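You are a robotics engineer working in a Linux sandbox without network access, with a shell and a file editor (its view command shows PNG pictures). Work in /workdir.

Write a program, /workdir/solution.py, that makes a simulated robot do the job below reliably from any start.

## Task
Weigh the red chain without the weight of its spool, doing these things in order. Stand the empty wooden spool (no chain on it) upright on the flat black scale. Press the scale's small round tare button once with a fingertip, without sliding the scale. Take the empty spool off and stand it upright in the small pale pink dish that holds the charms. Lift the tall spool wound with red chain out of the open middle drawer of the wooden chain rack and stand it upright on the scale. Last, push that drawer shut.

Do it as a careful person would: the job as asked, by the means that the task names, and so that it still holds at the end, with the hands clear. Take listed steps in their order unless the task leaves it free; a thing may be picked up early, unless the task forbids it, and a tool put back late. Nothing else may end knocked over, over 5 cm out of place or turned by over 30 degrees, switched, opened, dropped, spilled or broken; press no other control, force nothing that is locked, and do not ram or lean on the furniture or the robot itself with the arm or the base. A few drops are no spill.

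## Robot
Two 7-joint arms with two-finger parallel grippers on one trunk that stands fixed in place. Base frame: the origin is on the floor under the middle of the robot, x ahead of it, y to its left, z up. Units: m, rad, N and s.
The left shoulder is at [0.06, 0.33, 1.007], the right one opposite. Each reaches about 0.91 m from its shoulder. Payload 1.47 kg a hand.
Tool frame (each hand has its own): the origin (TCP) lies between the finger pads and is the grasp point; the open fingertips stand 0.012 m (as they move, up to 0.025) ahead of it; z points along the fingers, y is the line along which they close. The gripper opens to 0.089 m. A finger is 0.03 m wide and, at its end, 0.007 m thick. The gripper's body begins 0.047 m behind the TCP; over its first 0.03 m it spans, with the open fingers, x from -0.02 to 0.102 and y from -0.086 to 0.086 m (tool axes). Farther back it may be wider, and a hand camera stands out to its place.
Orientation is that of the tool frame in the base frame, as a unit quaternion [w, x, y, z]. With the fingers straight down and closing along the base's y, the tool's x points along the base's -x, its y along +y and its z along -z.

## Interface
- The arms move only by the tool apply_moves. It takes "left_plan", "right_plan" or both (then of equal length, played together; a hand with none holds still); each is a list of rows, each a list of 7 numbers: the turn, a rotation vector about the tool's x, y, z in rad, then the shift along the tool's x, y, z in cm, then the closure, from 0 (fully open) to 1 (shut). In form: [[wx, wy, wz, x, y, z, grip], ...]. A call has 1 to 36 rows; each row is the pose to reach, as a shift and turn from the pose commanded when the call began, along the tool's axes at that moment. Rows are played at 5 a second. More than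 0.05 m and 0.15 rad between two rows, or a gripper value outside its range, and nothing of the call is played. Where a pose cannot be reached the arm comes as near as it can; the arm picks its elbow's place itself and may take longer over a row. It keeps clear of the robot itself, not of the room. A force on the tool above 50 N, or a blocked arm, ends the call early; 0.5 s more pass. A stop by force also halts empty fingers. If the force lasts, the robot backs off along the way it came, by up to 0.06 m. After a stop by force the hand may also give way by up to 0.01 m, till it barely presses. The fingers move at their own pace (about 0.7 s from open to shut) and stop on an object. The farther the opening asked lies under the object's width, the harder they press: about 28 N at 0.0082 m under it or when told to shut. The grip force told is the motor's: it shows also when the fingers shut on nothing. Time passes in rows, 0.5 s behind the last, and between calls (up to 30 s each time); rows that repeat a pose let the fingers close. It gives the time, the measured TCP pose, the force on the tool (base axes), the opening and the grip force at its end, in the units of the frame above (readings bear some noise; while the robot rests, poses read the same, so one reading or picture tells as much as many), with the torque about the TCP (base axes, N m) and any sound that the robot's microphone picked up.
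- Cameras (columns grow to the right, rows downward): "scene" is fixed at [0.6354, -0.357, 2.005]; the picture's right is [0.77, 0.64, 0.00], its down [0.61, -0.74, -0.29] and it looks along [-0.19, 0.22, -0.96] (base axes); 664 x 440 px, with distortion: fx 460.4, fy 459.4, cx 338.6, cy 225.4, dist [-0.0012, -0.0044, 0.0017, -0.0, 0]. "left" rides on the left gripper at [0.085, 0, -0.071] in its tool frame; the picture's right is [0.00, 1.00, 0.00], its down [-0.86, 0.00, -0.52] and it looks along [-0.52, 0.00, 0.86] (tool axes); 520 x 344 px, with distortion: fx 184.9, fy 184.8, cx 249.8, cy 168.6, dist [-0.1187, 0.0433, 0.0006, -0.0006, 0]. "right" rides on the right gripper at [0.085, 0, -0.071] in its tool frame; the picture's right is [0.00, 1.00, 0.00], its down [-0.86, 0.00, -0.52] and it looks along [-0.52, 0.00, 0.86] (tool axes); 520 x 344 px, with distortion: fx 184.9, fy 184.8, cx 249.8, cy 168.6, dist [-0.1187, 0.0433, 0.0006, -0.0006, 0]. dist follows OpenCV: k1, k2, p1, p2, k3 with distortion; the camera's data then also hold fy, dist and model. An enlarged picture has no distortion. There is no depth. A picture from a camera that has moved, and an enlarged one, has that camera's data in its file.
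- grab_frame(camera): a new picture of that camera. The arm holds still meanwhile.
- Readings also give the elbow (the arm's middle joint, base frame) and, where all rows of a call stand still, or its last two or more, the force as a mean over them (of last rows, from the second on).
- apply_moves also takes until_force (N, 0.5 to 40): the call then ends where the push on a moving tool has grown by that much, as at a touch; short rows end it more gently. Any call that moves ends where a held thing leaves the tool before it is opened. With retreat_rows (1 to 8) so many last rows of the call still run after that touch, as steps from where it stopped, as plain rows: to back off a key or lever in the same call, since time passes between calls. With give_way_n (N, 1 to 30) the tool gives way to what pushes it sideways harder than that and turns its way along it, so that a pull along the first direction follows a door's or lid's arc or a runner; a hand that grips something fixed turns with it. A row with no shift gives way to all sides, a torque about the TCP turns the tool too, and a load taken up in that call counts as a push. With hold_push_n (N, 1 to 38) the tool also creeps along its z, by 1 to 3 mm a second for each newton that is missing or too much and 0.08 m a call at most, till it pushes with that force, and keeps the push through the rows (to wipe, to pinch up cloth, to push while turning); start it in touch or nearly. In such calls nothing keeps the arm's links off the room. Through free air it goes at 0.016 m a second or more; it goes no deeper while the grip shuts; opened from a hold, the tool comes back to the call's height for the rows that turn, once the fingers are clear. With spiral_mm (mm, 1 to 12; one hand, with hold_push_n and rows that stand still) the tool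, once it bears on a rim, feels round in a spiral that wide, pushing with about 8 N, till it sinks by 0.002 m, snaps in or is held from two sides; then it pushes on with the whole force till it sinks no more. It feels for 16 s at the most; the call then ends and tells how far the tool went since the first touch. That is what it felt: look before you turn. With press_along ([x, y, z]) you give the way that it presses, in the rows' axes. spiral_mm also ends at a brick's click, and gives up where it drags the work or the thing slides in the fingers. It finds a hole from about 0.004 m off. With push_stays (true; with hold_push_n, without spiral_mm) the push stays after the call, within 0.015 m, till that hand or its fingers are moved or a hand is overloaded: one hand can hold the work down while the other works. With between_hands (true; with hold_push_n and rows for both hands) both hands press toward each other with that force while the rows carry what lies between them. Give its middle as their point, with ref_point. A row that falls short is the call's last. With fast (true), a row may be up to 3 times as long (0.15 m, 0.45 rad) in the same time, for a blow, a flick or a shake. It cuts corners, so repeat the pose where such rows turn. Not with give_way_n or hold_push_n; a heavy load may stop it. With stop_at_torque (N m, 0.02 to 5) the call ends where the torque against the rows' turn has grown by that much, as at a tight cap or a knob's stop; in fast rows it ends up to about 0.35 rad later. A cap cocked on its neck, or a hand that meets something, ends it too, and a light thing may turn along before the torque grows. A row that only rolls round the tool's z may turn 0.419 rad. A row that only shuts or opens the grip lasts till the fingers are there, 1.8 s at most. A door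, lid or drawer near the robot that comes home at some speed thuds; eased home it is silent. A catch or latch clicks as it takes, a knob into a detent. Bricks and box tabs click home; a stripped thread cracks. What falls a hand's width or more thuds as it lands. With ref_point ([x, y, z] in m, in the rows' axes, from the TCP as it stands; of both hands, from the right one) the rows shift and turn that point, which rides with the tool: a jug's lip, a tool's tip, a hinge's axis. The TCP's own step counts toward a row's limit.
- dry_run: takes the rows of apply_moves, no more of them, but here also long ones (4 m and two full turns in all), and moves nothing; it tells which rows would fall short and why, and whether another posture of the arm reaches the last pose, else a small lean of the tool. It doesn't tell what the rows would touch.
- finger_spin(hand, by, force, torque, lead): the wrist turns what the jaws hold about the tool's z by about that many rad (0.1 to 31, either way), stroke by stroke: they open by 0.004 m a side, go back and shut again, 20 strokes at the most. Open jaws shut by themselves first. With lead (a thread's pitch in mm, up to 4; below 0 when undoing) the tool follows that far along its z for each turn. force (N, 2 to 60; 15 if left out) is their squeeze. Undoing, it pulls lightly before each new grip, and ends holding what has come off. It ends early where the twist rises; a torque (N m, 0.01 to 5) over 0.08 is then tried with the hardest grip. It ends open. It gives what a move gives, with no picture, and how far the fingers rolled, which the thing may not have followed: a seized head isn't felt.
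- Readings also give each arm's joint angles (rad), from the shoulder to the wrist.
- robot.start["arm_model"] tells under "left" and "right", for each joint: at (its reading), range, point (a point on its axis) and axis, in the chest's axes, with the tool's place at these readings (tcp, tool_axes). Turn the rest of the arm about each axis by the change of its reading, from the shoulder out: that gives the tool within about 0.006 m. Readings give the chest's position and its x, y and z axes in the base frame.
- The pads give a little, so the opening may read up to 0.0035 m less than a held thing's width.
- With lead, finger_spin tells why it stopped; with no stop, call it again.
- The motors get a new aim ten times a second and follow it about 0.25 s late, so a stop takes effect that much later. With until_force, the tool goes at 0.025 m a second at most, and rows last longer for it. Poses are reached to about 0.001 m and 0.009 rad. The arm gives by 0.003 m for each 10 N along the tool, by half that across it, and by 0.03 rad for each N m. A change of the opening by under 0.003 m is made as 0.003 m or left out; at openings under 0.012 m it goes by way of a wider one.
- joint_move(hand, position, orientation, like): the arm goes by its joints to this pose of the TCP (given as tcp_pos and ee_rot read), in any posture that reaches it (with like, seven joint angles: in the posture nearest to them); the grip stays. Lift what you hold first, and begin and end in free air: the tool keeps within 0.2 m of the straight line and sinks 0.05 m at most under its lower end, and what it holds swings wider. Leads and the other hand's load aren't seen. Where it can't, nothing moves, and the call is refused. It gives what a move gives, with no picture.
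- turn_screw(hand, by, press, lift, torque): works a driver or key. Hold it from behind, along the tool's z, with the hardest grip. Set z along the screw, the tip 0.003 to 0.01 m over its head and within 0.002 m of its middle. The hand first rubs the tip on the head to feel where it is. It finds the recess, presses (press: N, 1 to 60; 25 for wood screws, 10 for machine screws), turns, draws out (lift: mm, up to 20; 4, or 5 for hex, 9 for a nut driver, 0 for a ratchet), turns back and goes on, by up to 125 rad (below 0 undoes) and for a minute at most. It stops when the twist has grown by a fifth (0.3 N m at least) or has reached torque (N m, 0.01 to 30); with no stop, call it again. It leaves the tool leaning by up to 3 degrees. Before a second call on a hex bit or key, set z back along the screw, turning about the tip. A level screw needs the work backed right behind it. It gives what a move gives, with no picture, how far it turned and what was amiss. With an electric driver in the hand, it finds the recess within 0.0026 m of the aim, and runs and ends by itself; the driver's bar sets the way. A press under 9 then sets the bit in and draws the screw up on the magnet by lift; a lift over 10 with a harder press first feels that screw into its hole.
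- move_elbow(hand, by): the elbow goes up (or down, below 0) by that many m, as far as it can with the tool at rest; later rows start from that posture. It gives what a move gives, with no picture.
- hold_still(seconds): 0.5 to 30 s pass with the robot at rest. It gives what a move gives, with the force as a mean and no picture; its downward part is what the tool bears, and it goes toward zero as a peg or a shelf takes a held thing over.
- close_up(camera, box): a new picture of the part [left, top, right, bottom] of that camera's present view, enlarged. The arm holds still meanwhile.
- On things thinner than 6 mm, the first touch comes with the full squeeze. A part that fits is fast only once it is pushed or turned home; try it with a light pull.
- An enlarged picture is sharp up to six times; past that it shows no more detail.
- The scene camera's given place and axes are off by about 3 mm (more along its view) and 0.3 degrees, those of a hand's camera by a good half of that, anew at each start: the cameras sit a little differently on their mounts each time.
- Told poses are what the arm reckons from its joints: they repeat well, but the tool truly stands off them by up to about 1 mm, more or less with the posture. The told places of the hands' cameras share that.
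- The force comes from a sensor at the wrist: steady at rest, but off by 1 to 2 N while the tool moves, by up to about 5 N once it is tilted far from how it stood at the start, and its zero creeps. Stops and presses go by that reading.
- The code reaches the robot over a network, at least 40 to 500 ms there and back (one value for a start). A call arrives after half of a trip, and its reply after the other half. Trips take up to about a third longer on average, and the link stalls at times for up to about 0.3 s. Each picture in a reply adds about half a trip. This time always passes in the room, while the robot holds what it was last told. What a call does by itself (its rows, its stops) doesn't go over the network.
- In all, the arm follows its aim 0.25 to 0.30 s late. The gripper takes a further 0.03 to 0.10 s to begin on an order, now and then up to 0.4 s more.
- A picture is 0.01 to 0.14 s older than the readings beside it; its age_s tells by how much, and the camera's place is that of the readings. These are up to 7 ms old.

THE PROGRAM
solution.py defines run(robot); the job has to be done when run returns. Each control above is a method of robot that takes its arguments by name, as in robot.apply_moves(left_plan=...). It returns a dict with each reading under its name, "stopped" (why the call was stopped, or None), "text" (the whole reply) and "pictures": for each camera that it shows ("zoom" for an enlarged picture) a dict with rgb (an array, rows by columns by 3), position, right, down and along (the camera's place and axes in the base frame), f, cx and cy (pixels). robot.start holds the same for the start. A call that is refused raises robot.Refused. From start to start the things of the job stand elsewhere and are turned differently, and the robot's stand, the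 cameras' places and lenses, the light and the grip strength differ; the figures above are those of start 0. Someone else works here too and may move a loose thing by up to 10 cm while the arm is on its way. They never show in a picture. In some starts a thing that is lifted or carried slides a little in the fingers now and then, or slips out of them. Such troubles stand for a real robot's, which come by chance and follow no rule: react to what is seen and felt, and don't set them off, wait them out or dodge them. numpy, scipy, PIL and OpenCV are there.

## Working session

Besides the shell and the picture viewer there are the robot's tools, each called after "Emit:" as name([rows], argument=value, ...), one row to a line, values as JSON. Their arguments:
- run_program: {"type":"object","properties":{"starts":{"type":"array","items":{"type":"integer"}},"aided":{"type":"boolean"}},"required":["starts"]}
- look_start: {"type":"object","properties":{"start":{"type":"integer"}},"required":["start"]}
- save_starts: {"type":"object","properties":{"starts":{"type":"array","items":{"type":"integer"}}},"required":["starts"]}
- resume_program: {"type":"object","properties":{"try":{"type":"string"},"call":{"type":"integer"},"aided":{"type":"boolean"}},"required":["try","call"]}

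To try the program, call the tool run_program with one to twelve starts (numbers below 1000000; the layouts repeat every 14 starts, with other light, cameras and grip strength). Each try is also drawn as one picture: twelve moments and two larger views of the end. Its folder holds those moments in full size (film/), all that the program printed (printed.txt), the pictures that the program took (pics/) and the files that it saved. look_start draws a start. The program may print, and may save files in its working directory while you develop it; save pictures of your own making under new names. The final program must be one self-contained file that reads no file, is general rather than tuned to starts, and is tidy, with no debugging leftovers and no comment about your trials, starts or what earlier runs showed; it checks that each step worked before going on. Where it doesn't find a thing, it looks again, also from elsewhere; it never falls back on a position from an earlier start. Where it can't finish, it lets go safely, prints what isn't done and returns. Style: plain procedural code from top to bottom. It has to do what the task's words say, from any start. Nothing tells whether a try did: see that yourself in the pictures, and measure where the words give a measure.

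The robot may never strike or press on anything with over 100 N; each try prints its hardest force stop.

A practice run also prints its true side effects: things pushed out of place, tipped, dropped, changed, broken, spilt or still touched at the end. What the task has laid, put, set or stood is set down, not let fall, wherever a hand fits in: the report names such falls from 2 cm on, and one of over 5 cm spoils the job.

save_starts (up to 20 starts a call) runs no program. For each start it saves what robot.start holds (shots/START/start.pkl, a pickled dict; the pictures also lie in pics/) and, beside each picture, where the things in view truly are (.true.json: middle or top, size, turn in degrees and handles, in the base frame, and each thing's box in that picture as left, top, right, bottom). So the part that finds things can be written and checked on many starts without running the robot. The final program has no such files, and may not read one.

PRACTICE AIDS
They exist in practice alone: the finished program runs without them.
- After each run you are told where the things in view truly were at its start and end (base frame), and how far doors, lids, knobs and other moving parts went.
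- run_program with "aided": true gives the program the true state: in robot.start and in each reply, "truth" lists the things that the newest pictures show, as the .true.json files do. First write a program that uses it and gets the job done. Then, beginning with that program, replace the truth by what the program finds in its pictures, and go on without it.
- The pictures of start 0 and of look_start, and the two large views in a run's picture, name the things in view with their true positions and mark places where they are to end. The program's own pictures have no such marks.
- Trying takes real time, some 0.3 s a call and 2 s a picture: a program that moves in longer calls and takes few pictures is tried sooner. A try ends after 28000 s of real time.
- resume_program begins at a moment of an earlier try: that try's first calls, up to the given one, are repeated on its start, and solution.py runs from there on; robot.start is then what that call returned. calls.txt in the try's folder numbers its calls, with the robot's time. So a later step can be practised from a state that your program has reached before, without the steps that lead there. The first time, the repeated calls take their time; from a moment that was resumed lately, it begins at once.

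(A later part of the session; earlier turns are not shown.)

```bash
cd /workdir && cat src/d_move.py src/f_find.py
```

```text
# ---------------------------------------------------------------- moving

def note(reply):
    now.update({key: value for key, value in reply.items() if key != "pictures"})
    return reply


def note_fall(name):
    tumbled[name] = 0.55
    unsure.add(name)


def hand_frame(hand):
    w, x, y, z = now[hand + "_ee_rot"]
    return np.array(now[hand + "_tcp_pos"]), Rotation.from_quat([x, y, z, w]).as_matrix()


def hand_pose(hand):
    """A hand's pose, with the heading counted the way that the wrist is wound."""
    tcp, tool = hand_frame(hand)
    heading = np.arctan2(tool[0, 1], -tool[1, 1])
    wound = bearing(hand, tcp) - np.sign(arms[hand]["axis"][0, 2]) * now[hand + "_joint angles"][6]
    return np.array([*tcp, wound + wrap(heading - wound), np.arctan2(tool[2, 0], -tool[2, 2])])


def play(robot, hand, poses, **options):
    """One call with a row for each pose. Tells why it was stopped, or None."""
    tcp, tool = hand_frame(hand)
    poses = np.array(poses)
    turns = Rotation.from_matrix(tool.T @ tool_axes(poses)).as_rotvec()
    rows = np.column_stack([turns, 100 * (poses[:, :3] - tcp) @ tool, np.full(len(poses), closure[hand])])
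    stopped = note(robot.apply_moves(**{hand + "_plan": rows.tolist()}, **options))["stopped"]
    if laden(hand) and now[hand + "_width"] < BARREL_R:
        place = carried(held, hand_pose(hand))
        found[held["name"]] = np.array([place[0], place[1], ground(place) + SPOOL_H / 2, 0.0, 0.0])
        note_fall(held["name"])
        held.clear()
        raise Slipped
    return stopped


def steps(start, corners, stride):
    """Poses along straight legs from the start through the corners, a stride apart at most."""
    poses = []
    for corner in corners:
        turn = np.linalg.norm(corner[3:] - start[3:])
        count = int(max(np.linalg.norm(corner[:3] - start[:3]) / stride, turn / 0.12)) + 1
        poses += list(np.linspace(start, corner, count + 1)[1:])
        start = corner
    return poses


def move(robot, hand, corners, stride=0.012, wound=False, **options):
    """Move a hand along straight legs. Tells why it was stopped, or None."""
    start, corners = hand_pose(hand), np.array(corners)
    if not wound:
        corners[:, 3] = start[3] + wrap(corners[:, 3] - start[3])
    poses = steps(start, corners, stride)
    poses.append(poses[-1])
    longest = 30 if np.ptp(poses, axis=0)[3:].sum() < 2 else 16
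    for part in np.array_split(poses, (len(poses) - 1) // longest + 1):
        stopped = play(robot, hand, part, **options)
        if stopped:
            return stopped
    return None


def set_width(robot, hand, width):
    wanted = float(np.clip(1 - width / FULL_WIDTH, 0, 1))
    if wanted != closure[hand]:
        closure[hand] = wanted
        note(robot.apply_moves(**{hand + "_plan": [[0.0] * 6 + [wanted]] * 3}))


def raise_elbow(robot, hand):
    """Swing an elbow that has drifted aside up again, if there is room for that."""
    poses = np.tile(hand_pose(hand), (8, 1))
    easy, reached = easy_posture(hand, poses[:1])
    swing, _ = follow(hand, np.linspace(now[hand + "_joint angles"], easy[0], len(poses)), poses, 5)
    heights, room = forward(hand, swing)[2][:, 2, 2], route_room(hand, swing, furniture())
    if reached[0] and heights[-1] > heights[0] + 0.02 and np.all(room > np.minimum(room[0] - 0.003, 0.02)):
        note(robot.move_elbow(hand=hand, by=float(heights[-1] - heights[0])))


def travel(robot, hand, goal):
    """Bring a hand to a pose through free air. Tells whether it got there."""
    for _ in range(4):
        raise_elbow(robot, hand)
        if apart(hand_pose(hand), goal) < 0.006:
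            return True
        route = plan_route(hand, goal)
        if route is None:
            return False
        move(robot, hand, route, stride=0.018 if laden(hand) else 0.04, wound=True)
    return apart(hand_pose(hand), goal) < 0.012


def park(robot, hand):
    """Draw a hand back beside its shoulder, out of the other's way and out of the picture."""
    shoulder = arms[hand]["point"][0]
    side = np.sign(shoulder[1])
    outward, tilt = grid(side * np.array([-10, 5, 20, 35]) * DEG, np.array([10, 25]) * DEG)
    poses = pose_for(shoulder + 0.27 * level(outward) + 0.24 * UP, np.zeros(3), outward, tilt)
    if apart(poses, hand_pose(hand)).min() > 0.02:
        cost = strain(hand, [poses], FULL_WIDTH, furniture()) - side * outward
        for choice in np.argsort(cost)[:3]:
            if np.isfinite(cost[choice]) and travel(robot, hand, poses[choice]):
                break


# ---------------------------------------------------------------- looking

def snap(robot, camera):
    return prepared(note(robot.grab_frame(camera=camera))["pictures"][camera], camera, 0.8)


def enlarge(robot, frame, point, reach):
    """A new picture of the part of a frame that lies within the reach of a point."""
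    size = np.array(frame["rgb"].shape[1::-1])
    half = size * np.clip(reach / pixel_size(frame, point) / size[1], 1 / 16, 1 / 2)
    middle = np.clip(project(frame, point[:3]), half, size - half)
    box = [int(edge) for edge in (*(middle - half), *(middle + half))]
    return prepared(note(robot.close_up(camera=frame["camera"], box=box))["pictures"]["zoom"], frame["camera"], 1.5)


def clutter(points):
    """How crowded with edges the bench is under the points: 0 where it is bare, 1 at most."""
    scene = kept["bench"]
    if "crowd" not in scene:
        edges = np.linalg.norm(scene["edges"][0][..., :2], axis=2)
        scene["crowd"] = np.maximum(1 - 4 * cv2.GaussianBlur(np.maximum(edges - 0.3, 0), (0, 0), 6), 0)
    return 1 - sample(scene["crowd"], project(scene, points * (1, 1, 0) + BENCH_Z * UP))


def ring(place, radii, along, count=24):
    """Points on circles round a thing's axis, that far along it."""
    axis, side = axis_of(place), level(place[3] + np.pi / 2)
    angles = np.arange(count)[:, None] * 2 * np.pi / count
    spokes = side * np.cos(angles) + np.cross(axis, side) * np.sin(angles)
    return place[:3] + along * axis + np.multiply.outer(radii, spokes)


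def typical(picture, points):
    """The median colour of those points that show."""
    shown = sample(picture["edges"][0], project(picture, points))[..., 2] > 0.9
    return np.median(colours(picture, points)[shown], axis=0) + 1 if shown.any() else np.ones(3)


def sight_rack(picture):
    spots = spots_around((0.5, 0.15), 0.55, 0.016, BENCH_Z)
    place, score = search(picture, "rack", spots, headings(3, -60, 91), 0.016, 4, (1, 1, 0, 1, 0))[0]
    return place if score > 0.55 else None


def on_bench(spots):
    """Those of the spots that lie well on the open bench."""
    return spots[(inland(spots) > 0.02) & over(spots, "rack", OPEN_BENCH)]


def sight_scale(picture, centre, reach):
    """The place of the oblong with its display, or None. A faint outline counts if its top is dark."""
    spots = on_bench(spots_around(centre, reach, 0.01, SCALE_Z))
    for place, score in search(picture, "scale", spots, headings(6), 0.01, 5, (1, 1, 0.4, 1, 0)):
        top = typical(picture, ring(place, [0.03, 0.06], 0))
        around = typical(picture, ring(place, [0.15], 0))
        if score > (0.55 if top.sum() < 0.8 * around.sum() else 0.65):
            return np.array([place[0], place[1], SCALE_Z, place[3], 0.0])
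    return None


def sight_dish(picture, centre, reach):
    """The place of the round dish, or None. A faint outline counts if its wall is pinker than the bench."""
    spots = on_bench(spots_around(centre, reach, 0.004, BENCH_Z))
    for place, score in search(picture, "dish", spots, [(0, 0)], 0.004, 4, (1, 1, 0.7, 0, 0)):
        wall, around = typical(picture, ring(place, [0.043], 0.014)), typical(picture, ring(place, [0.062], 0))
        if score > (0.47 if wall[0] / wall[1] > 1.03 * around[0] / around[1] else 0.54):
            return np.array([place[0], place[1], BENCH_Z, 0.0, 0.0])
    return None


def wooden(colour):
    """Whether colours are warm enough for wood, or too bright to tell."""
    return (colour[..., 2] < 0.97 * colour[..., 0]) & (colour[..., 0] > 40) | (colour[..., 0] > 245)


def redness(colour):
    """How many times stronger the red of colours is than their green and blue; 0 for golden ones."""
    red, green, blue = np.moveaxis(colour + 5, -1, 0)
    return red / np.maximum(green, blue) * (green < 1.5 * blue)


def facing(picture, place):
    """A spool's place with its axis toward the camera, and the cosine between that axis and the view."""
    view = picture["position"] - place[:3]
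    cosine = axis_of(place) @ view / np.linalg.norm(view)
    return place_of(place[:3], axis_of(place) * np.sign(cosine)), abs(cosine)


def spool_fits(picture, name, centre, reach, step, count):
    """Places where a standing or a lying spool fits the picture, each with its score and its rank in its kind."""
    fits = []
    for shape, turns, free, stride in (("face", [(0, 0)], (1, 1, 0.5, 0, 0), step),
                                       ("profile", headings(15, 0, 180, 90), (1, 1, 0.5, 1, 0.5), 1.5 * step)):
        spots = spots_around(centre, reach, stride, 0.0)
        spots[:, 2] = ground(spots) + half_height(turns[0][1])
        possible = over(spots, "rack", OPEN_BENCH) | (over(spots, "rack", TRAY_BOX) & (name == "red"))
        probes = [(side * 0.009, 0, SPOOL_H / 2) for side in (1, -1)] if shape == "face" else [(0, 0, 0)]
        colour = colours(picture, spots[:, None] + probes)
        possible &= (redness(colour) > 1.6 if (name, shape) == ("red", "profile") else wooden(colour)).any(1)
        best = search(picture, shape, spots[possible & (inland(spots) > -0.01)], turns, stride, count, free)
        for rank, (place, score) in enumerate(best):
            place, end_on = facing(picture, place)
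            if lying(place) and end_on > 0.45 and score > 0.4:
                place, score = refine(picture, "end_on", place, (0.005, 0.005, 0.002, 0.15, 0.05))
            fits.append((place, score, rank))
    return fits


def is_spool(picture, name, place):
    """Whether the colours at a place are those of that spool: wood, an open bore, and red chain or none."""
    angle, along = grid(np.linspace(-0.7, 0.7, 7), np.linspace(-0.013, 0.013, 14))
    barrel = colours(picture, spread_out(picture, "profile", place, 0.008 * level(angle) + np.outer(along, UP)))
    wound, barrel_shows = np.mean(redness(barrel) > 2) > 0.1, facing(picture, place)[1] < 0.95
    if (barrel_shows or name not in found) and wound != (name == "red"):
        return False
    if lying(place):
        return wooden(typical(picture, np.concatenate([ring(place, [0.008], end * 0.017) for end in (-1, 1)])))
    wood = typical(picture, ring(place, [0.006, 0.008, 0.0105], SPOOL_H / 2))
    bore = colours(picture, ring(place, [0.0015, 0.0026], SPOOL_H / 2)).sum(-1)
    return wooden(wood) and np.any(np.percentile(bore, [10, 25]) / wood.sum() < [0.33, 0.5])


def grains(robot, frame, place):
    """The wood grain, by radius and angle, on the end of a spool that its axis points to.

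    It is taken round the end's middle first, then round points a little beside that.
    """
    picture = enlarge(robot, frame, place[:3] + SPOOL_H / 2 * axis_of(place), 0.016)
    place, _ = refine(picture, "face", place, (0.0015, 0.0015, 0.002, 0, 0))
    points, patterns = ring(place, np.arange(0.0048, 0.0118, 0.0002), SPOOL_H / 2, 240) - place[:3], []
    for middle in [place[:3], *ring(place, [0.0005, 0.001, 0.0015], 0, 8).reshape(-1, 3)]:
        shade = np.tile(np.log(colours(picture, middle + points)[..., 1:].sum(-1) + 5), 3)
        detail = (cv2.GaussianBlur(shade, (0, 0), 2) - cv2.GaussianBlur(shade, (0, 0), 8))[:, 240:480]
        limit = 2 * np.median(np.abs(detail))
        detail = np.clip(detail, -limit, limit)
        detail -= detail.mean(1, keepdims=True)
        patterns.append(detail / (np.linalg.norm(detail) + 1e-9))
    return np.array(patterns)


def likeness(grain, others):
    """How like a grain the best of the others is at its best turn: 1 at most."""
    return np.fft.irfft(np.fft.rfft(grain) * np.conj(np.fft.rfft(others))).sum(1).max()


def right_way_round(robot, frame, name, place):
    """A spool's place with the axis toward its top end. After a fall, the grain tells the ends apart."""
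    last = found.get(name, place)
    agreement = axis_of(place) @ axis_of(last)
    if abs(agreement) < 0.7:
        note_fall(name)
    toward, end_on = facing(frame, place)
    if frame["camera"] in HANDS and end_on > 0.6:
        if name not in kept and (gap(place, last) < 0.006 or name in tumbled):
            kept[name] = grains(robot, frame, toward)[0]
        if name in tumbled:
            unsure.discard(name)
            if likeness(kept[name], grains(robot, frame, toward)) > tumbled[name]:
                del tumbled[name]
                return toward
            if axis_of(toward) @ axis_of(last) > 0:
                tumbled[name] -= 0.04
            return place_of(place[:3], -axis_of(toward))
    return place if name in unsure else place_of(place[:3], axis_of(place) * np.sign(agreement))


def sight_spool(robot, frame, name, centre, reach):
    """The place of a spool, checked in an enlarged picture, or None."""
    guesses = spool_fits(frame, name, centre, reach, max(0.002, pixel_size(frame, centre)), 12)
    if frame["camera"] == "scene" and name in unsure:
        guesses += spool_fits(enlarge(robot, frame, found[name], 0.14), name, found[name], 0.22, 0.002, 4)
    other = [found[spool] for spool in SPOOLS if spool != name and spool in found]
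    tried, best, best_fit = [], None, 0.5
    for guess, score, _ in sorted(guesses, key=lambda fit: 0.2 * fit[2] - fit[1] - (gap(fit[0], centre) < 0.012)):
        if best_fit > 0.68 or len(tried) > 5:
            break
        if score > 0.35 and all(gap(guess, place) > 0.015 for place in other + tried):
            tried.append(guess)
            picture = enlarge(robot, frame, guess, 0.04)
            for place, fit, _ in spool_fits(picture, name, guess, 0.025, 0.0015, 2):
                fit -= 0.08 * lying(place)
                alone = all(gap(place, taken) > 0.02 for taken in other)
                unmoved = name in found and name not in tumbled and fit > 0.72 and gap(place, found[name]) < 0.01
                if fit > best_fit and alone and (unmoved or is_spool(picture, name, place)):
                    best, best_fit = place, fit
    if best is None:
        return None
    if not lying(best):
        best[2] = ground(best) + SPOOL_H / 2
    return right_way_round(robot, frame, name, best)


def see(robot, camera, name, centre, reach):
    """Look for a thing within the reach of a point and note its place. Tells whether it was seen."""
    frame = snap(robot, camera)
    if name in SPOOLS:
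        place = sight_spool(robot, frame, name, centre, reach)
    else:
        place = (sight_scale if name == "scale" else sight_dish)(frame, centre, reach)
    if place is not None:
        found[name] = place
    return place is not None


def off_peg(foot):
    """The poses that bring a spool which stands in the drawer off its peg and out."""
    heading = found["rack"][3]
    foot_at = DRAWER_FLANGE_AT - SPOOL_H * UP @ tool_axes(np.array([0, 0, 0, 0, DRAWER_TILT]))
    return np.array([pose_for(foot + up * UP - back * level(heading), foot_at, heading, tilt)
                     for back, up, tilt in OFF_PEG])


def look_out(robot, point):
    """Bring a hand to where its camera overlooks a point. Tells which hand, or None."""
    choices = []
    for hand in [held["hand"]] if held else HANDS:
        if point[2] >= TRAY_Z:
            poses = off_peg(point)[-1:]
        else:
            heading = bearing(hand, point) + np.array([-40, 0, 40]) * DEG
            poses = shifted(pose_for(point, np.zeros(3), heading, 30 * DEG), 0.09, 0.15)
        cost = strain(hand, [poses], FULL_WIDTH, surroundings())
        choices += [(cost.min(), hand, poses[np.argmin(cost)])] if np.isfinite(cost.min()) else []
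    for _, hand, pose in sorted(choices, key=lambda choice: choice[0]):
        park(robot, other_hand(hand))
        if not held:
            set_width(robot, hand, FULL_WIDTH)
        if travel(robot, hand, pose):
            return hand
    return None


def find(robot, name, hand=None):
    """Find a thing: with a hand's camera if one is given, else from above, else from lookouts.

    Tells which camera saw it.
    """
    if hand and see(robot, hand, name, found[name], 0.16):
        return hand
    rack = found["rack"]
    if name in found or name != "red":
        centre = found.get(name, on(rack, WORK_MIDDLE, BENCH_Z))
        if see(robot, "scene", name, centre, WORK_REACH):
            return "scene"
        for free in HANDS:
            if not laden(free):
                park(robot, free)
        if see(robot, "scene", name, centre, WORK_REACH):
            return "scene"
    points = list(on(rack, TRAY_LOOKOUTS, TRAY_Z)) if name == "red" else []
    points += list(on(rack, BENCH_LOOKOUTS, BENCH_Z))
    if name in found:
        last = np.array([*found[name][:2], ground(found[name]) if name in SPOOLS else BENCH_Z])
        points = sorted([last] + points, key=lambda point: gap(point, last))
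    for point in points:
        hand = look_out(robot, point)
        if hand and see(robot, hand, name, point, 0.25):
            return hand
    raise Stuck(f"{TITLES[name]} is nowhere to be seen")


def survey(robot):
    """Find the rack and the things on the bench."""
    for camera in ("scene", "scene", "scene", *HANDS):
        picture = snap(robot, camera)
        kept.setdefault("bench", picture)
        place = sight_rack(picture)
        if place is not None:
            break
    else:
        raise Stuck("the rack is nowhere to be seen")
    found.update(rack=place, drawer=place)
    for name in ("scale", "dish", "empty"):
        find(robot, name)


def refit_rack(robot, hand):
    """Correct the rack's place by the open drawer, which lies before a hand's camera."""
    rack = found["rack"]
    turns = headings(1, rack[3] / DEG - 3, rack[3] / DEG + 3.5)
    spots = spots_around(rack, 0.03, 0.004, BENCH_Z)
    place, score = search(snap(robot, hand), "drawer", spots, turns, 0.004, 3, (1, 1, 0, 1, 0))[0]
    if score > 0.6:
        found.update(rack=place, drawer=place)


def shows_zero(robot, hand):
    """Whether the scale's display holds a nought, which is the only sign with a tall hole."""
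    frame = snap(robot, hand)
    picture = enlarge(robot, frame, on(found["scale"], (0.015, DISPLAY_AT[1]), SCALE_Z), 0.055)
    panel, _ = refine(picture, "panel", found["scale"], (0.005, 0.005, 0.004, 0.03, 0))
    size = 0.0002
    local = np.stack(np.meshgrid(*[np.arange(0.002 - half, half - 0.002, size) for half in DISPLAY_HALF]), -1)
    shade = colours(picture, on(panel, local + DISPLAY_AT, panel[2]))[..., 1]
    light = np.uint8(shade > (np.percentile(shade, 3) + np.median(shade)) / 2)
    heights = cv2.connectedComponentsWithStats(light, connectivity=4)[2][1:, cv2.CC_STAT_HEIGHT] * size
    return bool(np.any((heights > 0.0085) & (heights < 0.014)))


def drawer_out(robot):
    """The drawer's place if it is still seen to stand out of the rack, else None."""
    picture, rack = snap(robot, "scene"), found["rack"]
    x, y = grid(np.arange(-0.015, DRAWER_TRAVEL - 0.03, 0.005), np.arange(-0.015, 0.016, 0.005))
    spots = on(rack, np.column_stack([x, y]), BENCH_Z)
    place, score = search(picture, "drawer", spots, [(rack[3], 0)], 0.005, 2, (1, 1, 0, 0.5, 0))[0]
    return place if score > 0.6 else None
```

```bash
cd /workdir && cat src/g_job.py
```

```text
# ---------------------------------------------------------------- choosing grips and rests

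def tip_at(tilt):
    """The point of the tool that holds a lying spool with the fingers' lower corners just off the ground."""
    return np.array([-0.004 * tilt / (30 * DEG), 0.0, TIP_Z])


def grip_at(hand, name, pose, opening, cost, end=1):
    """A grip at a pose: where the spool sits in the tool, and the way in and out."""
    tool, place = tool_axes(pose), found[name]
    lift = max(CLUTTER_Z - ground(place), 0.025)
    return dict(hand=hand, name=name, opening=opening, cost=cost + 0.5 * apart(hover(pose), hand_pose(hand)),
                middle=(place[:3] - pose[:3]) @ tool, axis=end * axis_of(place) @ tool,
                pose=pose, hover=hover(pose), way_in=[shifted(pose, 0, 0.022), pose], way_out=[shifted(pose, 0, lift)])


def drawer_grips(hand, name):
    """The grip on a spool that stands in the drawer. It leaves over the drawer's right side, toward the bench."""
    rack, place = found["rack"], found[name]
    way = off_peg(place[:3] - SPOOL_H / 2 * UP)
    q, reached = easy_posture(hand, way)
    leftward = level(rack[3] + np.pi / 2)
    high, swing, tilt, beyond = grid([3, 4], np.arange(0, -46, -15) * DEG, np.array([0, 8]) * DEG, [0.085, 0.05])
    outside = way[high] + np.outer(swing, (0, 0, 0, 1, 0)) + np.outer(tilt, (0, 0, 0, 0, 1))
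    outside[:, :3] -= np.outer((place[:3] - rack[:3]) @ leftward + beyond, leftward)
    stages = [way[high] + share * (outside - way[high]) for share in (1, 0.75, 0.5, 0.25)]
    cost = strain(hand, stages, 2 * SPOOL_R, furniture()) / 4 + 0.3 * (high - 3) - swing + tilt - 8 * (beyond - 0.085)
    best = np.argmin(cost)
    if lying(place) or not reached.all() or not np.isfinite(cost[best]):
        return []
    grip = grip_at(hand, name, way[0], NARROW, cost[best] + 2 * max(0.0, 1 - q[:, 3].min()))
    return [dict(grip, hover=way[-1], way_in=way[-2::-1], way_out=[*way[1:high[best] + 1], outside[best]])]


def grips(hand, name):
    """The ways in which a hand can take a spool where it is, each at its easiest heading."""
    place = found[name]
    if over(place, "rack", TRAY_BOX):
        return drawer_grips(hand, name)
    middle, axis = place[:3], axis_of(place)
    top, any_way = middle + SPOOL_H / 2 * UP, bearing(hand, place) + np.arange(-90, 91, 15) * DEG
    if lying(place):
        ways, end_to_end = [], SPOOL_H + 0.013 + 2 * TAG_H * (name == "red")
        for end in (1, -1):
            along, flange = np.array([place[3] + (end < 0) * np.pi]), middle + 0.02 * end * axis
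            for point, opening, heading, tilts, fee in ((flange, NARROW, along, (-30, -25, -20, 0, 20, 40), 0.0),
                                                        (middle, 0.033, along, (-20, 0, 20, 35, 50), 0.5),
                                                        (middle, end_to_end, along + np.pi / 2, (0, 20, 35, 50), 0.7)):
                ways += [(point, tip_at(tilt), opening, heading, tilt, fee, end if name in unsure else 1)
                         for tilt in np.array(tilts) * DEG]
    elif axis[2] > 0:
        ways = [(top, FLANGE_AT, STRADDLE, any_way, tilt, 0.5 * abs(tilt - 30 * DEG), 1)
                for tilt in np.arange(10, 51, 10) * DEG]
    else:
        ways = [(top, tip_at(-30 * DEG), STRADDLE, any_way, tilt, 3 * abs(tilt - 60 * DEG), 1)
                for tilt in np.array([40, 50, 60]) * DEG]
    choices, solids = [], surroundings(name)
    for point, tool_point, opening, heading, tilt, fee, end in ways:
        poses = pose_for(point, tool_point, heading, tilt)
        cost = strain(hand, [poses, hover(poses)], opening, solids) + fee
        if np.isfinite(cost.min()):
            best = np.argmin(cost + 0.5 * apart(hover(poses), hand_pose(hand)))
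            choices.append(grip_at(hand, name, poses[best], opening, cost[best], end))
    return choices


def goal_spots(goal):
    """Where a spool may stand on the scale or in the dish, and a fee for being off the middle."""
    if goal == "dish":
        return np.array([[*found["dish"][:2], DISH_FLOOR_Z + CHARM_H]]), np.zeros(1)
    radius, angle = grid([0.015, 0.03], np.arange(8) * 45 * DEG)
    radius, angle = np.append(0, radius), np.append(0, angle)
    return on(found["scale"], PAN_AT, SCALE_Z) + radius[:, None] * level(angle), 20 * radius


def halts(grip):
    """Bare spots of the bench or the pan near a gripped spool and in easy reach, and a fee for each."""
    spots, name = spots_around(on(found["rack"], WORK_MIDDLE), 0.34, 0.025, BENCH_Z), grip["name"]
    spots[:, 2], on_pan = ground(spots), over(spots, "scale", PAN_BOX)
    free, margin = distance(spots + np.outer(0.01 + 0.02 * on_pan, UP), standing_about(name)), inland(spots)
    own, other = (gap(spots, arms[hand]["point"][0]) for hand in (grip["hand"], other_hand(grip["hand"])))
    stretch = np.maximum(np.minimum(own, other) - 0.6, 0) + 2 * np.maximum(own - 0.74, 0)
    fees = (4 * clutter(spots) + 3 * gap(spots, found[name]) + 15 * stretch + 2 * on_pan
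            + 3 * np.exp(-np.abs(free) / 0.025) + 3 * np.exp(-np.abs(margin) / 0.04))
    fees[(free < 0.028) | (margin < 0.03) | (spots[:, 2] > BENCH_Z) & ~on_pan] = np.inf
    best = np.argsort(fees)[:90]
    return spots[best], fees[best]


def rests(grip, spots, fees, upright):
    """Poses that stand or lay a gripped spool on the spots, their heights of rest and their costs."""
    hand, tilts = grip["hand"], np.arange(-35, 71, 5) * DEG
    lean = carried(grip, pose_for(np.zeros(3), np.zeros(3), 0.0, tilts))[:, 4]
    off = lean if upright else np.abs(lean - np.pi / 2)
    nearest = np.argsort(off + 0.1 * np.abs(tilts - 30 * DEG))[:4]
    fitting = nearest[off[nearest] < (13 if upright else 21) * DEG]
    swings = np.arange(-60, 61, 20) if upright else np.arange(-120, 121, 30)
    spot, swing, k = grid(np.arange(len(spots)), swings * DEG, fitting)
    middles = spots[spot] + np.outer(half_height(lean[k]), UP)
    poses = pose_for(middles, grip["middle"], bearing(hand, middles) + swing, tilts[k])
    cost = strain(hand, [poses, shifted(poses, 0, 0.047)], grip["opening"], surroundings(grip["name"]))
    return poses, spots[spot, 2], cost + fees[spot] + 3 * off[k]


def onward(name, places, goal):
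    """How awkward it is for the better hand to take spools from these places and stand them on the goal."""
    flat, solids, costs = lying(places[0]), surroundings(name), []
    spots, _ = goal_spots(goal)
    spot, swing = grid(np.arange(len(spots)), np.arange(-60, 61, 20) * DEG)
    for hand in HANDS:
        for tilt, put_tilt in np.array([(-30, 60)] if flat else [(30, 35), (50, 55), (10, 15)]) * DEG:
            at = tip_at(tilt) if flat else FLANGE_AT
            put = pose_for(spots[spot] + SPOOL_H * UP, at, bearing(hand, spots[spot]) + swing, put_tilt)
            putting = min(strain(hand, [put], STRADDLE, solids).min(), 8 if flat else np.inf)
            if np.isfinite(putting):
                take = pose_for(places[:, :3] + 0.02 * axis_of(places), at,
                                places[:, 3] if flat else bearing(hand, places), tilt)
                costs.append(strain(hand, [take, hover(take)], STRADDLE, solids) + putting + abs(tilt - 30 * DEG))
    return np.min(costs, axis=0, initial=np.inf)


def easiest_rest(grip, poses, heights, cost, on_goal):
    if not np.isfinite(cost).any():
        return None
    best = np.argmin(cost + 0.5 * apart(poses, hand_pose(grip["hand"])) * laden(grip["hand"]))
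    lift = max(CLUTTER_Z - heights[best], 0.025)
    return dict(hand=grip["hand"], opening=0.0, cost=cost[best], on_goal=on_goal, pose=poses[best], lift=lift,
                hover=shifted(poses[best], 0.045 * on_goal, lift))


def goal_rest(grip, goal):
    """The easiest way to stand a gripped spool on the goal, or None."""
    return easiest_rest(grip, *rests(grip, *goal_spots(goal), True), True)


def halt_rest(grip, goal):
    """A halt from which a new grip gets the spool to the goal, or None."""
    spots, fees = halts(grip)
    for upright in (True, False):
        poses, heights, cost = rests(grip, spots, fees, upright)
        usable = np.isfinite(cost)
        if usable.any():
            places = carried(grip, poses[usable])
            places[:, 4] = 0 if upright else np.pi / 2
            places[:, 2] = heights[usable] + half_height(places[:, 4])
            cost[usable] += onward(grip["name"], places, goal)
            if np.isfinite(cost).any():
                return easiest_rest(grip, poses, heights, cost, False)
    return None


def plan_grip(name, goal):
    """The easiest grip that brings a spool straight to the goal, else to a halt on the way."""
    choices = sorted((grip for hand in HANDS for grip in grips(hand, name)), key=lambda grip: grip["cost"])
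    direct = [(grip["cost"] + rest["cost"], k) for k, grip in enumerate(choices) if (rest := goal_rest(grip, goal))]
    if direct:
        return choices[min(direct)[1]]
    for grip in choices:
        if halt_rest(grip, goal):
            return grip
    raise Stuck(f"no hand can bring {TITLES[name]} to {TITLES[goal]}")


def plan_rest(goal):
    rest = goal_rest(held, goal) or halt_rest(held, goal)
    if rest is None:
        raise Stuck(f"{TITLES[goal]} is out of reach")
    return rest


def plan_press():
    """The easiest pose that puts a fingertip on the tare button."""
    button, choices = on(found["scale"], BUTTON_AT, BUTTON_Z), []
    swing, tilt = grid(np.arange(-90, 91, 15) * DEG, np.arange(10, 66, 5) * DEG)
    for hand in HANDS:
        poses = pose_for(button, FINGERTIP, bearing(hand, button) + swing, tilt)
        cost = (strain(hand, [shifted(poses, 0, 0.004)], 0.0, surroundings())
                + strain(hand, [hover(poses)], FULL_WIDTH, surroundings())
                + 0.5 * np.abs(tilt - 25 * DEG) + 0.5 * apart(hover(poses), hand_pose(hand)))
        pose = poses[np.argmin(cost)]
        choices.append(dict(hand=hand, opening=FULL_WIDTH, cost=cost.min(), pose=pose, hover=hover(pose)))
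    press = min(choices, key=lambda choice: choice["cost"])
    if not np.isfinite(press["cost"]):
        raise Stuck("the tare button is out of reach")
    return press


def plan_push():
    """The hand that pushes the drawer, and its poses before the drawer, short of the end and past the end."""
    rack, choices = found["rack"], []
    inward, tip = level(rack[3]), FINGERTIP * (-1, 1, 1)
    now_at, shut_at = on(found["drawer"], DRAWER_POST, POST_Z), on(rack, DRAWER_POST, POST_Z) + DRAWER_TRAVEL * inward
    swing, tilt = grid(np.arange(-30, 31, 10) * DEG, np.arange(45, 86, 5) * DEG)
    stages = [pose_for(point, tip, rack[3] + swing, tilt)
              for point in (now_at - 0.05 * inward, shut_at - 0.02 * inward, shut_at + 0.015 * inward)]
    for hand in HANDS:
        cost = (strain(hand, stages[:1], 0.0, surroundings())
                + strain(hand, stages[1:2], 0.0, boxes(rack, [RACK_BOX, BENCH_BOX] + BESIDE_RACK) + spool_solids())
                + strain(hand, stages[2:], 0.0, boxes(rack, BESIDE_RACK))
                + np.abs(swing) + 0.3 * np.abs(tilt - 60 * DEG))
        choices.append((cost.min(), hand, [poses[np.argmin(cost)] for poses in stages]))
    cost, hand, poses = min(choices, key=lambda choice: choice[0])
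    if not np.isfinite(cost):
        raise Stuck("the drawer is out of reach")
    return hand, poses


# ---------------------------------------------------------------- the job

def go_to(robot, hand, pose, opening):
    """Clear the other hand away and bring this one to a pose. Tells whether it got there."""
    park(robot, other_hand(hand))
    set_width(robot, hand, opening)
    return travel(robot, hand, pose)


def close_in(robot, name, plan, *details):
    """Bring a hand over its work on a thing, and plan anew until the thing is seen where it was before."""
    barred.clear()
    choice, leeway = plan(*details), 0.0
    for _ in range(14):
        hand, expected = choice["hand"], found[name]
        if not go_to(robot, hand, choice["hover"], choice["opening"]):
            barred.append((hand, choice["pose"]))
            choice = plan(*details)
            continue
        if not choice.get("on_goal", True):
            return choice
        camera, leeway = find(robot, name, hand), leeway + 0.003
        before, choice = choice, plan(*details)
        agrees = gap(expected, found[name]) < leeway and apart(before["hover"], choice["hover"]) < 0.02 + leeway
        if agrees and choice["hand"] == hand and (camera == hand or held):
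            set_width(robot, hand, choice["opening"])
            if apart(hand_pose(hand), choice["hover"]) < 0.03 or travel(robot, hand, choice["hover"]):
                return choice
    raise Stuck(f"no hand gets a good way to {TITLES[name]} and a good view of it")


def pick(robot, name, goal):
    """Take hold of a spool and lift it clear. Tells whether that worked."""
    grip = close_in(robot, name, plan_grip, name, goal)
    hand, in_drawer = grip["hand"], over(found[name], "rack", TRAY_BOX)
    if in_drawer:
        refit_rack(robot, hand)
    way = [grip["hover"], *grip["way_in"]]
    if not move(robot, hand, way[:-1], until_force=8):
        move(robot, hand, way[-1:], 0.003, until_force=5)
    short = (way[-1] - hand_pose(hand))[:3] @ tool_axes(way[-1]) * (1, 0, 1)
    if apart(hand_pose(hand), way[-1]) < (PEG_SLACK if in_drawer else 0.007):
        set_width(robot, hand, 0.0)
    if not 0.012 < now[hand + "_width"] < grip["opening"] - 0.005:
        set_width(robot, hand, grip["opening"])
        nearest = np.argmin(apart(np.array(way), hand_pose(hand)))
        move(robot, hand, way[max(nearest - 1, 0)::-1])
        return False
    held.update(grip, middle=grip["middle"] + short)
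    try:
        move(robot, hand, grip["way_out"][:1], 0.007)
        if len(grip["way_out"]) > 1:
            move(robot, hand, grip["way_out"][1:], 0.016)
    except Slipped:
        nearest = np.argmin(apart(np.array(grip["way_out"]), hand_pose(hand)))
        move(robot, hand, grip["way_out"][min(nearest + 1, len(grip["way_out"]) - 1):])
        raise
    return True


def lower(robot, pose):
    """Let the held spool down to about a pose, and leave it there if it is felt to rest. Tells whether it was."""
    hand, name = held["hand"], held["name"]
    move(robot, hand, [shifted(pose, 0, 0.012)], 0.004, until_force=6)
    for _ in range(2):
        touched = move(robot, hand, [shifted(pose, 0, -0.01)], 0.001, until_force=3)
        if hand_pose(hand)[2] < pose[2] + 0.004:
            break
    if touched:
        place = carried(held, hand_pose(hand))
        place[4] = np.round(place[4] / (np.pi / 2)) * np.pi / 2
        place[2] = ground(place) + half_height(place[4])
        found[name], opening = place, held["opening"]
        held.clear()
        set_width(robot, hand, opening)
    move(robot, hand, [shifted(hand_pose(hand), 0, 0.025), hover(pose)], 0.01)
    return bool(touched)


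def put(robot, goal):
    """Set the held spool down on the goal, or at a halt on the way. Tells whether it was the goal."""
    for _ in range(3):
        rest = close_in(robot, goal, plan_rest, goal)
        move(robot, rest["hand"], [shifted(rest["pose"], 0, rest["lift"])])
        if lower(robot, rest["pose"]):
            return rest["on_goal"]
    raise Stuck(f"{TITLES[goal]} isn't felt where it is seen")


def stands_on(name, goal):
    """Whether a spool was last seen upright on the scale's pan or on the dish's floor."""
    middle, reach = (found["dish"], 0.03) if goal == "dish" else (on(found["scale"], PAN_AT), 0.06)
    return found[name][4] < 0.3 and gap(found[name], middle) < reach


def bring(robot, name, goal):
    """Stand a spool upright on the scale or in the dish, however it lies and wherever it gets to."""
    if name not in found:
        find(robot, name)
    for _ in range(10):
        try:
            if not pick(robot, name, goal):
                continue
            hand = held["hand"]
            on_goal = put(robot, goal)
        except Slipped:
            note(robot.hold_still(seconds=2))
            find(robot, name)
            continue
        if on_goal:
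            find(robot, goal, hand)
        find(robot, name, hand)
        if on_goal and name not in tumbled and stands_on(name, goal):
            return
    raise Stuck(f"{TITLES[name]} won't stand where it should")


def tare(robot):
    """Press the tare button once; again only if it neither clicked nor set the display to zero."""
    for _ in range(4):
        press = close_in(robot, "scale", plan_press)
        hand, pose = press["hand"], press["pose"]
        if shows_zero(robot, hand):
            find(robot, "empty", hand)
            if not stands_on("empty", "scale"):
                bring(robot, "empty", "scale")
                continue
        if not go_to(robot, hand, press["hover"], 0.0):
            continue
        move(robot, hand, [shifted(pose, 0, 0.025), shifted(pose, 0, 0.007)], 0.008)
        rows = steps(hand_pose(hand), [shifted(hand_pose(hand), 0, -0.015)], 0.001)
        play(robot, hand, rows + [shifted(rows[-1], 0, up) for up in (0.008, 0.02)], until_force=6, retreat_rows=2)
        clicked = "click" in now["text"]
        move(robot, hand, [press["hover"]], 0.01)
        set_width(robot, hand, FULL_WIDTH)
        if clicked or shows_zero(robot, hand):
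            return
    raise Stuck("the tare button doesn't answer")


def shut_drawer(robot):
    """Push the drawer in by its right post, and ease it home till it latches or is seen to be shut."""
    for _ in range(5):
        hand, (before, short, past) = plan_push()
        if not go_to(robot, hand, before, 0.0):
            barred.append((hand, before))
            continue
        stopped = move(robot, hand, [short], 0.008, until_force=15) or move(robot, hand, [past], 0.002, until_force=10)
        home = stopped and apart(hand_pose(hand), past) < 0.027
        latched = home and "click" in now["text"]
        move(robot, hand, [before])
        park(robot, hand)
        place = None if latched else drawer_out(robot)
        if home and place is None:
            found["drawer"] = np.array([*on(found["rack"], (DRAWER_TRAVEL, 0), BENCH_Z), *found["rack"][3:]])
            return
        if place is not None:
            found["drawer"] = place
    raise Stuck("the drawer won't shut")


def check_spools(robot):
    """See that both spools still stand where they belong, and put right what doesn't."""
    for name, goal in (("empty", "dish"), ("red", "scale")):
        find(robot, goal)
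        find(robot, name)
        if not stands_on(name, goal):
            bring(robot, name, goal)


def let_go(robot):
    """Set a spool that is still held down on a bare spot, or else on what lies under it."""
    hand, name = held["hand"], held["name"]
    place = found[name] = carried(held, hand_pose(hand))
    pose = shifted(hand_pose(hand), 0, ground(place) + half_height(place[4]) - place[2])
    rest = easiest_rest(held, *rests(held, *halts(held), not lying(place)), False)
    try:
        if rest and travel(robot, hand, rest["hover"]):
            pose = rest["pose"]
        if not lower(robot, pose):
            print(f"There is no safe place for {TITLES[name]}; it is still held.")
    except Slipped:
        print(f"On the way down, {TITLES[name]} slipped out.")


def run(robot):
    note(robot.start)
    load_arms(robot.start)
    closure.update(left=0.0, right=0.0)
    to_do = ["stand the empty spool on the scale", "press the tare button", "stand the empty spool in the dish",
             "stand the red spool on the scale", "shut the drawer", "check the spools"]
    try:
        survey(robot)
        bring(robot, "empty", "scale")
        to_do.pop(0)
        tare(robot)
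        to_do.pop(0)
        bring(robot, "empty", "dish")
        to_do.pop(0)
        bring(robot, "red", "scale")
        to_do.pop(0)
        shut_drawer(robot)
        to_do.pop(0)
        check_spools(robot)
        print("Done.")
    except (Stuck, robot.Refused) as trouble:
        print(f"Stopped: {trouble}. Not done: {', '.join(to_do)}.")
        if held:
            let_go(robot)
    for hand in HANDS:
        if "rack" in found and not laden(hand):
            park(robot, hand)
```

```bash
cd /workdir && cat dev/log.py dev/fake.py dev/build.sh; ls runs | tail -30; ls runs/038_start303
```

```text
# ---- development logging
import pickle, time, traceback
np.set_printoptions(precision=3,suppress=True,linewidth=200)
TRUE={}; LOG=open('log.txt','w'); CALLS=[0]; NP=[0]
def log(*a): print('%3d %6.1f'%(CALLS[0],now.get('t') or 0),*a,file=LOG,flush=True)
TN={'empty':'empty spool','red':'red enamel chain spool','scale':'bench scale','dish':'charm dish'}
_note=note
def note(reply):
    for t in reply.get('truth',[]): TRUE[t['name']]=dict(t,t=reply.get('t') or 0)
    CALLS[0]+=1
    return _note(reply)
_play=play
MOVES=[]
def play(robot,hand,poses,**o):
    q0,t0=list(now[hand+'_joint angles']),now['t']
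    try:
        s=_play(robot,hand,poses,**o)
        MOVES.append((hand,q0,np.array(poses),list(now[hand+'_joint angles']),now['t']-t0,s,o)); pickle.dump((arms,MOVES),open('moves.pkl','wb'))
    except Slipped: log('SLIPPED',hand_pose(hand),now['stopped']); raise
    log('   move',hand[0],len(poses),hand_pose(hand),'miss %.1f'%(1000*apart(hand_pose(hand),np.array(poses[-1]))),'F',np.round(now[hand+'_wrist_force'],1),'w',now[hand+'_width'],(s or '')[:40],'CLICK' if 'click' in now['text'] else '','THUD' if 'thud' in now['text'] else '')
    return s
_prepared=prepared
def prepared(p,camera,soft):
    NP[0]+=1; q=dict(p); q['state']={k:v for k,v in now.items() if k not in('text','arm_model')}; q['state'].update(held=dict(held),found=dict(found),unsure=set(unsure))
    pickle.dump(q,open('x_%03d_%s%s.pkl'%(NP[0],camera,'_z' if soft>1 else ''),'wb'))
    return _prepared(p,camera,soft)
def tinfo(name):
    t=TRUE.get(TN[name])
    if not t or name not in found: return ''
    c=np.array(t.get('centre') or t['top']); return 'err %s tilt %s age %.0f'%(np.round(1000*(found[name][:3]-c)),t.get('tilt'),now['t']-t['t'])
_see=see
def see(robot,camera,name,centre,reach):
    n=NP[0]; old=found.get(name); r=_see(robot,camera,name,centre,reach)
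    log('SEE',camera,name,r,'pics %d-%d'%(n+1,NP[0]),found.get(name),'' if old is None else 'shift %.0f'%(1000*gap(old,found[name])),'unsure' if name in unsure else '',tinfo(name))
    if held and TRUE.get(TN[held['name']]):
        t=TRUE[TN[held['name']]]; log('   in hand off',np.round(1000*(np.array(t['centre'])-carried(held,hand_pose(held['hand']))[:3]),1),'tilt',t['tilt'],'age %.0f'%(now['t']-t['t']))
    return r
def traced(name,show):
    f=globals()[name]
    def g(*a):
        t=time.time(); r=f(*a); log(name,[x for x in a if isinstance(x,str)],show(r),'%.1fs'%(time.time()-t)); return r
    globals()[name]=g
traced('plan_grip',lambda g:(g['hand'],g['way_in'][-1],g['opening'],round(g['cost'],2)))
traced('plan_rest',lambda g:(g['hand'],g['pose'],g['on_goal'],round(g['cost'],2)))
traced('plan_press',lambda g:(g['hand'],g['pose'],round(g['cost'],2)))
traced('plan_route',lambda r:r is not None)
for n in('shows_zero','drawer_out','likeness','sight_rack','pick','plan_push'): traced(n,lambda r:r)
_search=search; LAST=[]
def search(picture,shape,*a):
    r=_search(picture,shape,*a)
    if r and (picture['softness']>1 or shape not in('face','profile')): log('      fit',picture['camera'],NP[0],shape,' '.join('%.2f'%x[1] for x in r[:3]))
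    return r
_raise=raise_elbow
def raise_elbow(robot,hand):
    q,t,p,e=np.array(now[hand+'_joint angles']),now['t'],hand_pose(hand),now[hand+'_elbow'][2]; _raise(robot,hand)
    if now['t']!=t: log('ELBOW',hand,q,np.array(now[hand+'_joint angles']),'easy',easy_posture(hand,p[None])[0][0],'rose %.3f'%(now[hand+'_elbow'][2]-e),'tool moved %.1f'%(1000*apart(p,hand_pose(hand))),'%.1fs'%(now['t']-t),now['stopped'],now['text'][:100])
_run=run
def run(robot):
    try: _run(robot)
    except Exception: log(traceback.format_exc()); raise
    log('END',found)
# kinematic stand-in for the robot, to test the planning offline:  fake.py [-s SEED] START...
import pickle,json,sys,numpy as np,time,io
from scipy.spatial.transform import Rotation
V={}; exec(open('/workdir/dev/vt.py').read(),V)
def test(s,seed=None,verbose=False,mix=None):
    g={}; exec(open('/workdir/clean.py').read(),g)
    st=pickle.load(open(f'/workdir/shots/{s}/start.pkl','rb')); P=V['true_places'](s); P['rack'][3]=g['wrap'](P['rack'][3])
    if mix is not None: P=mix
    rng=np.random.default_rng(seed); slip=[seed%3 if seed is not None else -1]; carries=[0]; ev=[]; rows=[0]; edge=[1]
    class R:
        start=st
        class Refused(Exception): pass
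        def hold_still(self,**k): return {}
        def move_elbow(self,hand,by):
            p=np.tile(g['hand_pose'](hand),(20,1)); sw,_=g['follow'](hand,np.linspace(g['now'][hand+'_joint angles'],g['easy_posture'](hand,p[:1])[0][0],20),p,6)
            ev.append('E'); return {hand+'_joint angles':list(np.round(sw[16],3))}
        def apply_moves(self,**k):
            h='left' if 'left_plan' in k else 'right'; tcp,tool=g['hand_frame'](h); q=np.array([g['now'][h+'_joint angles']]); held=g['held']; stop=None
            plan=k[h+'_plan']; assert len(plan)<=36; last=np.zeros(6); w=0.0887*(1-plan[0][6])
            if k.get('until_force')==3: plan=plan[:max(1,len(plan)-11)]; stop='force'
            if k.get('until_force')==10: plan=plan[:max(1,len(plan)-9)]; stop='force'
            gone=held and carries[0]==slip[0] and len(plan)>10 and not k.get('until_force') and P[held['name']][2]<1.05 or (held and carries[0]==slip[0] and g['hand_pose'](h)[2]>1.1 and not g['over'](g['hand_pose'](h),'rack',g['TRAY_BOX']) and len(plan)>10)
            if gone: plan=plan[:rng.integers(1,len(plan))]
            for r in plan:
                assert np.linalg.norm(np.array(r[3:6])-last[3:])<5.01 and np.linalg.norm(np.array(r[:3])-last[:3])<0.151,(r,last); last=np.array(r[:6]); rows[0]+=1
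                p=tcp+tool@np.array(r[3:6])/100; M=tool@Rotation.from_rotvec(r[:3]).as_matrix()
                pose=np.array([*p,np.arctan2(M[0,1],-M[1,1]),np.arctan2(M[2,0],-M[2,2])]); q,m=g['follow'](h,q,pose[None],5)
                if held: edge[0]=min(edge[0],g['inland'](p))
                if m[0]>0.004: ev.append('SHORT'); verbose and print('SHORT',h,pose,q)
            p,M=[a[0] for a in g['forward'](h,q)[:2]]; x,y,z,ww=Rotation.from_matrix(M).as_quat()
            near=[n for n in g['SPOOLS'] if np.linalg.norm(P[n][:3]-p)<0.045]
            if w<0.01 and (held or near): w=0.026
            if gone:
                slip[0]=-1; w=0.; n=held['name']; c=g['carried'](held,pose)
                for _ in range(100):
                    pl=np.array([*(c[:2]+rng.normal(0,0.03,2)),0,rng.uniform(-3.14,3.14),np.pi if seed>=300 else np.pi/2]); pl[2]=g['ground'](pl)+g['half_height'](pl[4])
                    ends=pl[:3]+np.outer([-0.02,0,0.02],g['axis_of'](pl)); ends[:,2]=g['ground'](pl)+0.0135
                    if g['inland'](pl)>0.005 and g['distance'](ends,g['standing_about'](n)).min()>0.013: break
                P[n]=pl; ev.append('slip %s lean %.0f z %.3f'%(n,np.degrees(pl[4]),pl[2]))
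            return {h+'_tcp_pos':list(p),h+'_ee_rot':[ww,x,y,z],h+'_joint angles':list(np.round(q[0],3)),h+'_width':w,'stopped':stop,'text':'click'}
    def see(robot,camera,name,centre,reach):
        g['found'][name]=P[name].copy()
        if camera!='scene': g['unsure'].discard(name); g['tumbled'].pop(name,0)
        elif name in g['unsure']: g['found'][name][4]=0 if not g['lying'](P[name]) else np.pi/2; g['found'][name][3]+=np.pi*rng.integers(2)
        return True
    lower=g['lower']
    def lower2(robot,pose):
        n=g['held']['name']; h=g['held']['hand']; op=g['held']['opening']; lower(robot,pose); P[n]=g['found'][n].copy(); carries[0]+=1
        ev.append('%s:%s%d>%s%s'%(h[0],n[0],op*1000,'UL!'[int(round(P[n][4]/1.57))],{0.94:'b',0.958:'s'}.get(round(float(g['ground'](P[n])),3),'d')))
        return True #lower
    bench=V['start_pic'](s)
    g.update(see=see,lower=lower2,snap=lambda *a:bench,sight_rack=lambda p:P['rack'],refit_rack=lambda *a:None,shows_zero=lambda *a:False,drawer_out=lambda *a:None,print=lambda *a:ev.append(' '.join(a)[:70]))
    if verbose:
        def traced(name):
            f=g[name]
            def w(*a):
                t=time.time(); r=f(*a); print(name,[x for x in a if isinstance(x,(str,np.ndarray))],(r is not None,'from q',g['now'][a[0]+'_joint angles'] and np.round(g['now'][a[0]+'_joint angles'],2)) if name=='plan_route' else {k:v for k,v in r.items() if k in('hand','pose','hover','cost')},round(time.time()-t,1)); return r
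            g[name]=w
        for n in('plan_route','plan_grip','plan_rest','plan_press'): traced(n)
    t=time.time()
    try: g['run'](R())
    except AssertionError as e: ev.append('ASSERT')
    print(s,seed,' '.join(ev),'| rows',rows[0],'edge %.3f'%edge[0],'cpu %.0f'%(time.time()-t),flush=True)
if __name__=='__main__':
    a=sys.argv[1:]; v='-v' in a
    for x in a:
        if x!='-v': test(*map(int,x.split(':')),verbose=v)
cd /workdir; cat src/a_head.py src/b_geom.py src/c_plan.py src/d_move.py src/e_see.py src/f_find.py src/g_job.py > clean.py
if [ "$1" = clean ]; then cp clean.py solution.py; else cat clean.py dev/log.py > solution.py; fi
032_start231
033_start231
034_start231
035_start231
036_start223
036_start224
037_start240
037_start241
037_start242
037_start243
037_start244
037_start245
037_start246
037_start247
037_start248
037_start249
037_start250
037_start251
038_start300
038_start301
038_start302
038_start303
038_start304
038_start305
038_start306
038_start307
038_start308
038_start309
038_start310
038_start311
calls.txt
film
film.png
log.txt
moves.pkl
pics
printed.txt
solution.py
x_001_scene.pkl
x_002_scene.pkl
x_003_scene.pkl
x_004_scene.pkl
x_005_scene_z.pkl
x_006_left.pkl
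x_007_left_z.pkl
x_008_left_z.pkl
x_009_left.pkl
x_010_left_z.pkl
x_011_scene.pkl
x_012_scene_z.pkl
x_013_scene_z.pkl
x_014_scene_z.pkl
x_015_scene_z.pkl
x_016_scene_z.pkl
x_017_scene_z.pkl
x_018_scene_z.pkl
x_019_scene.pkl
x_020_scene_z.pkl
x_021_scene_z.pkl
x_022_left.pkl
x_023_left_z.pkl
x_024_left_z.pkl
x_025_left.pkl
x_026_left_z.pkl
x_027_left.pkl
x_028_left.pkl
x_029_left.pkl
x_030_left.pkl
x_031_left_z.pkl
```

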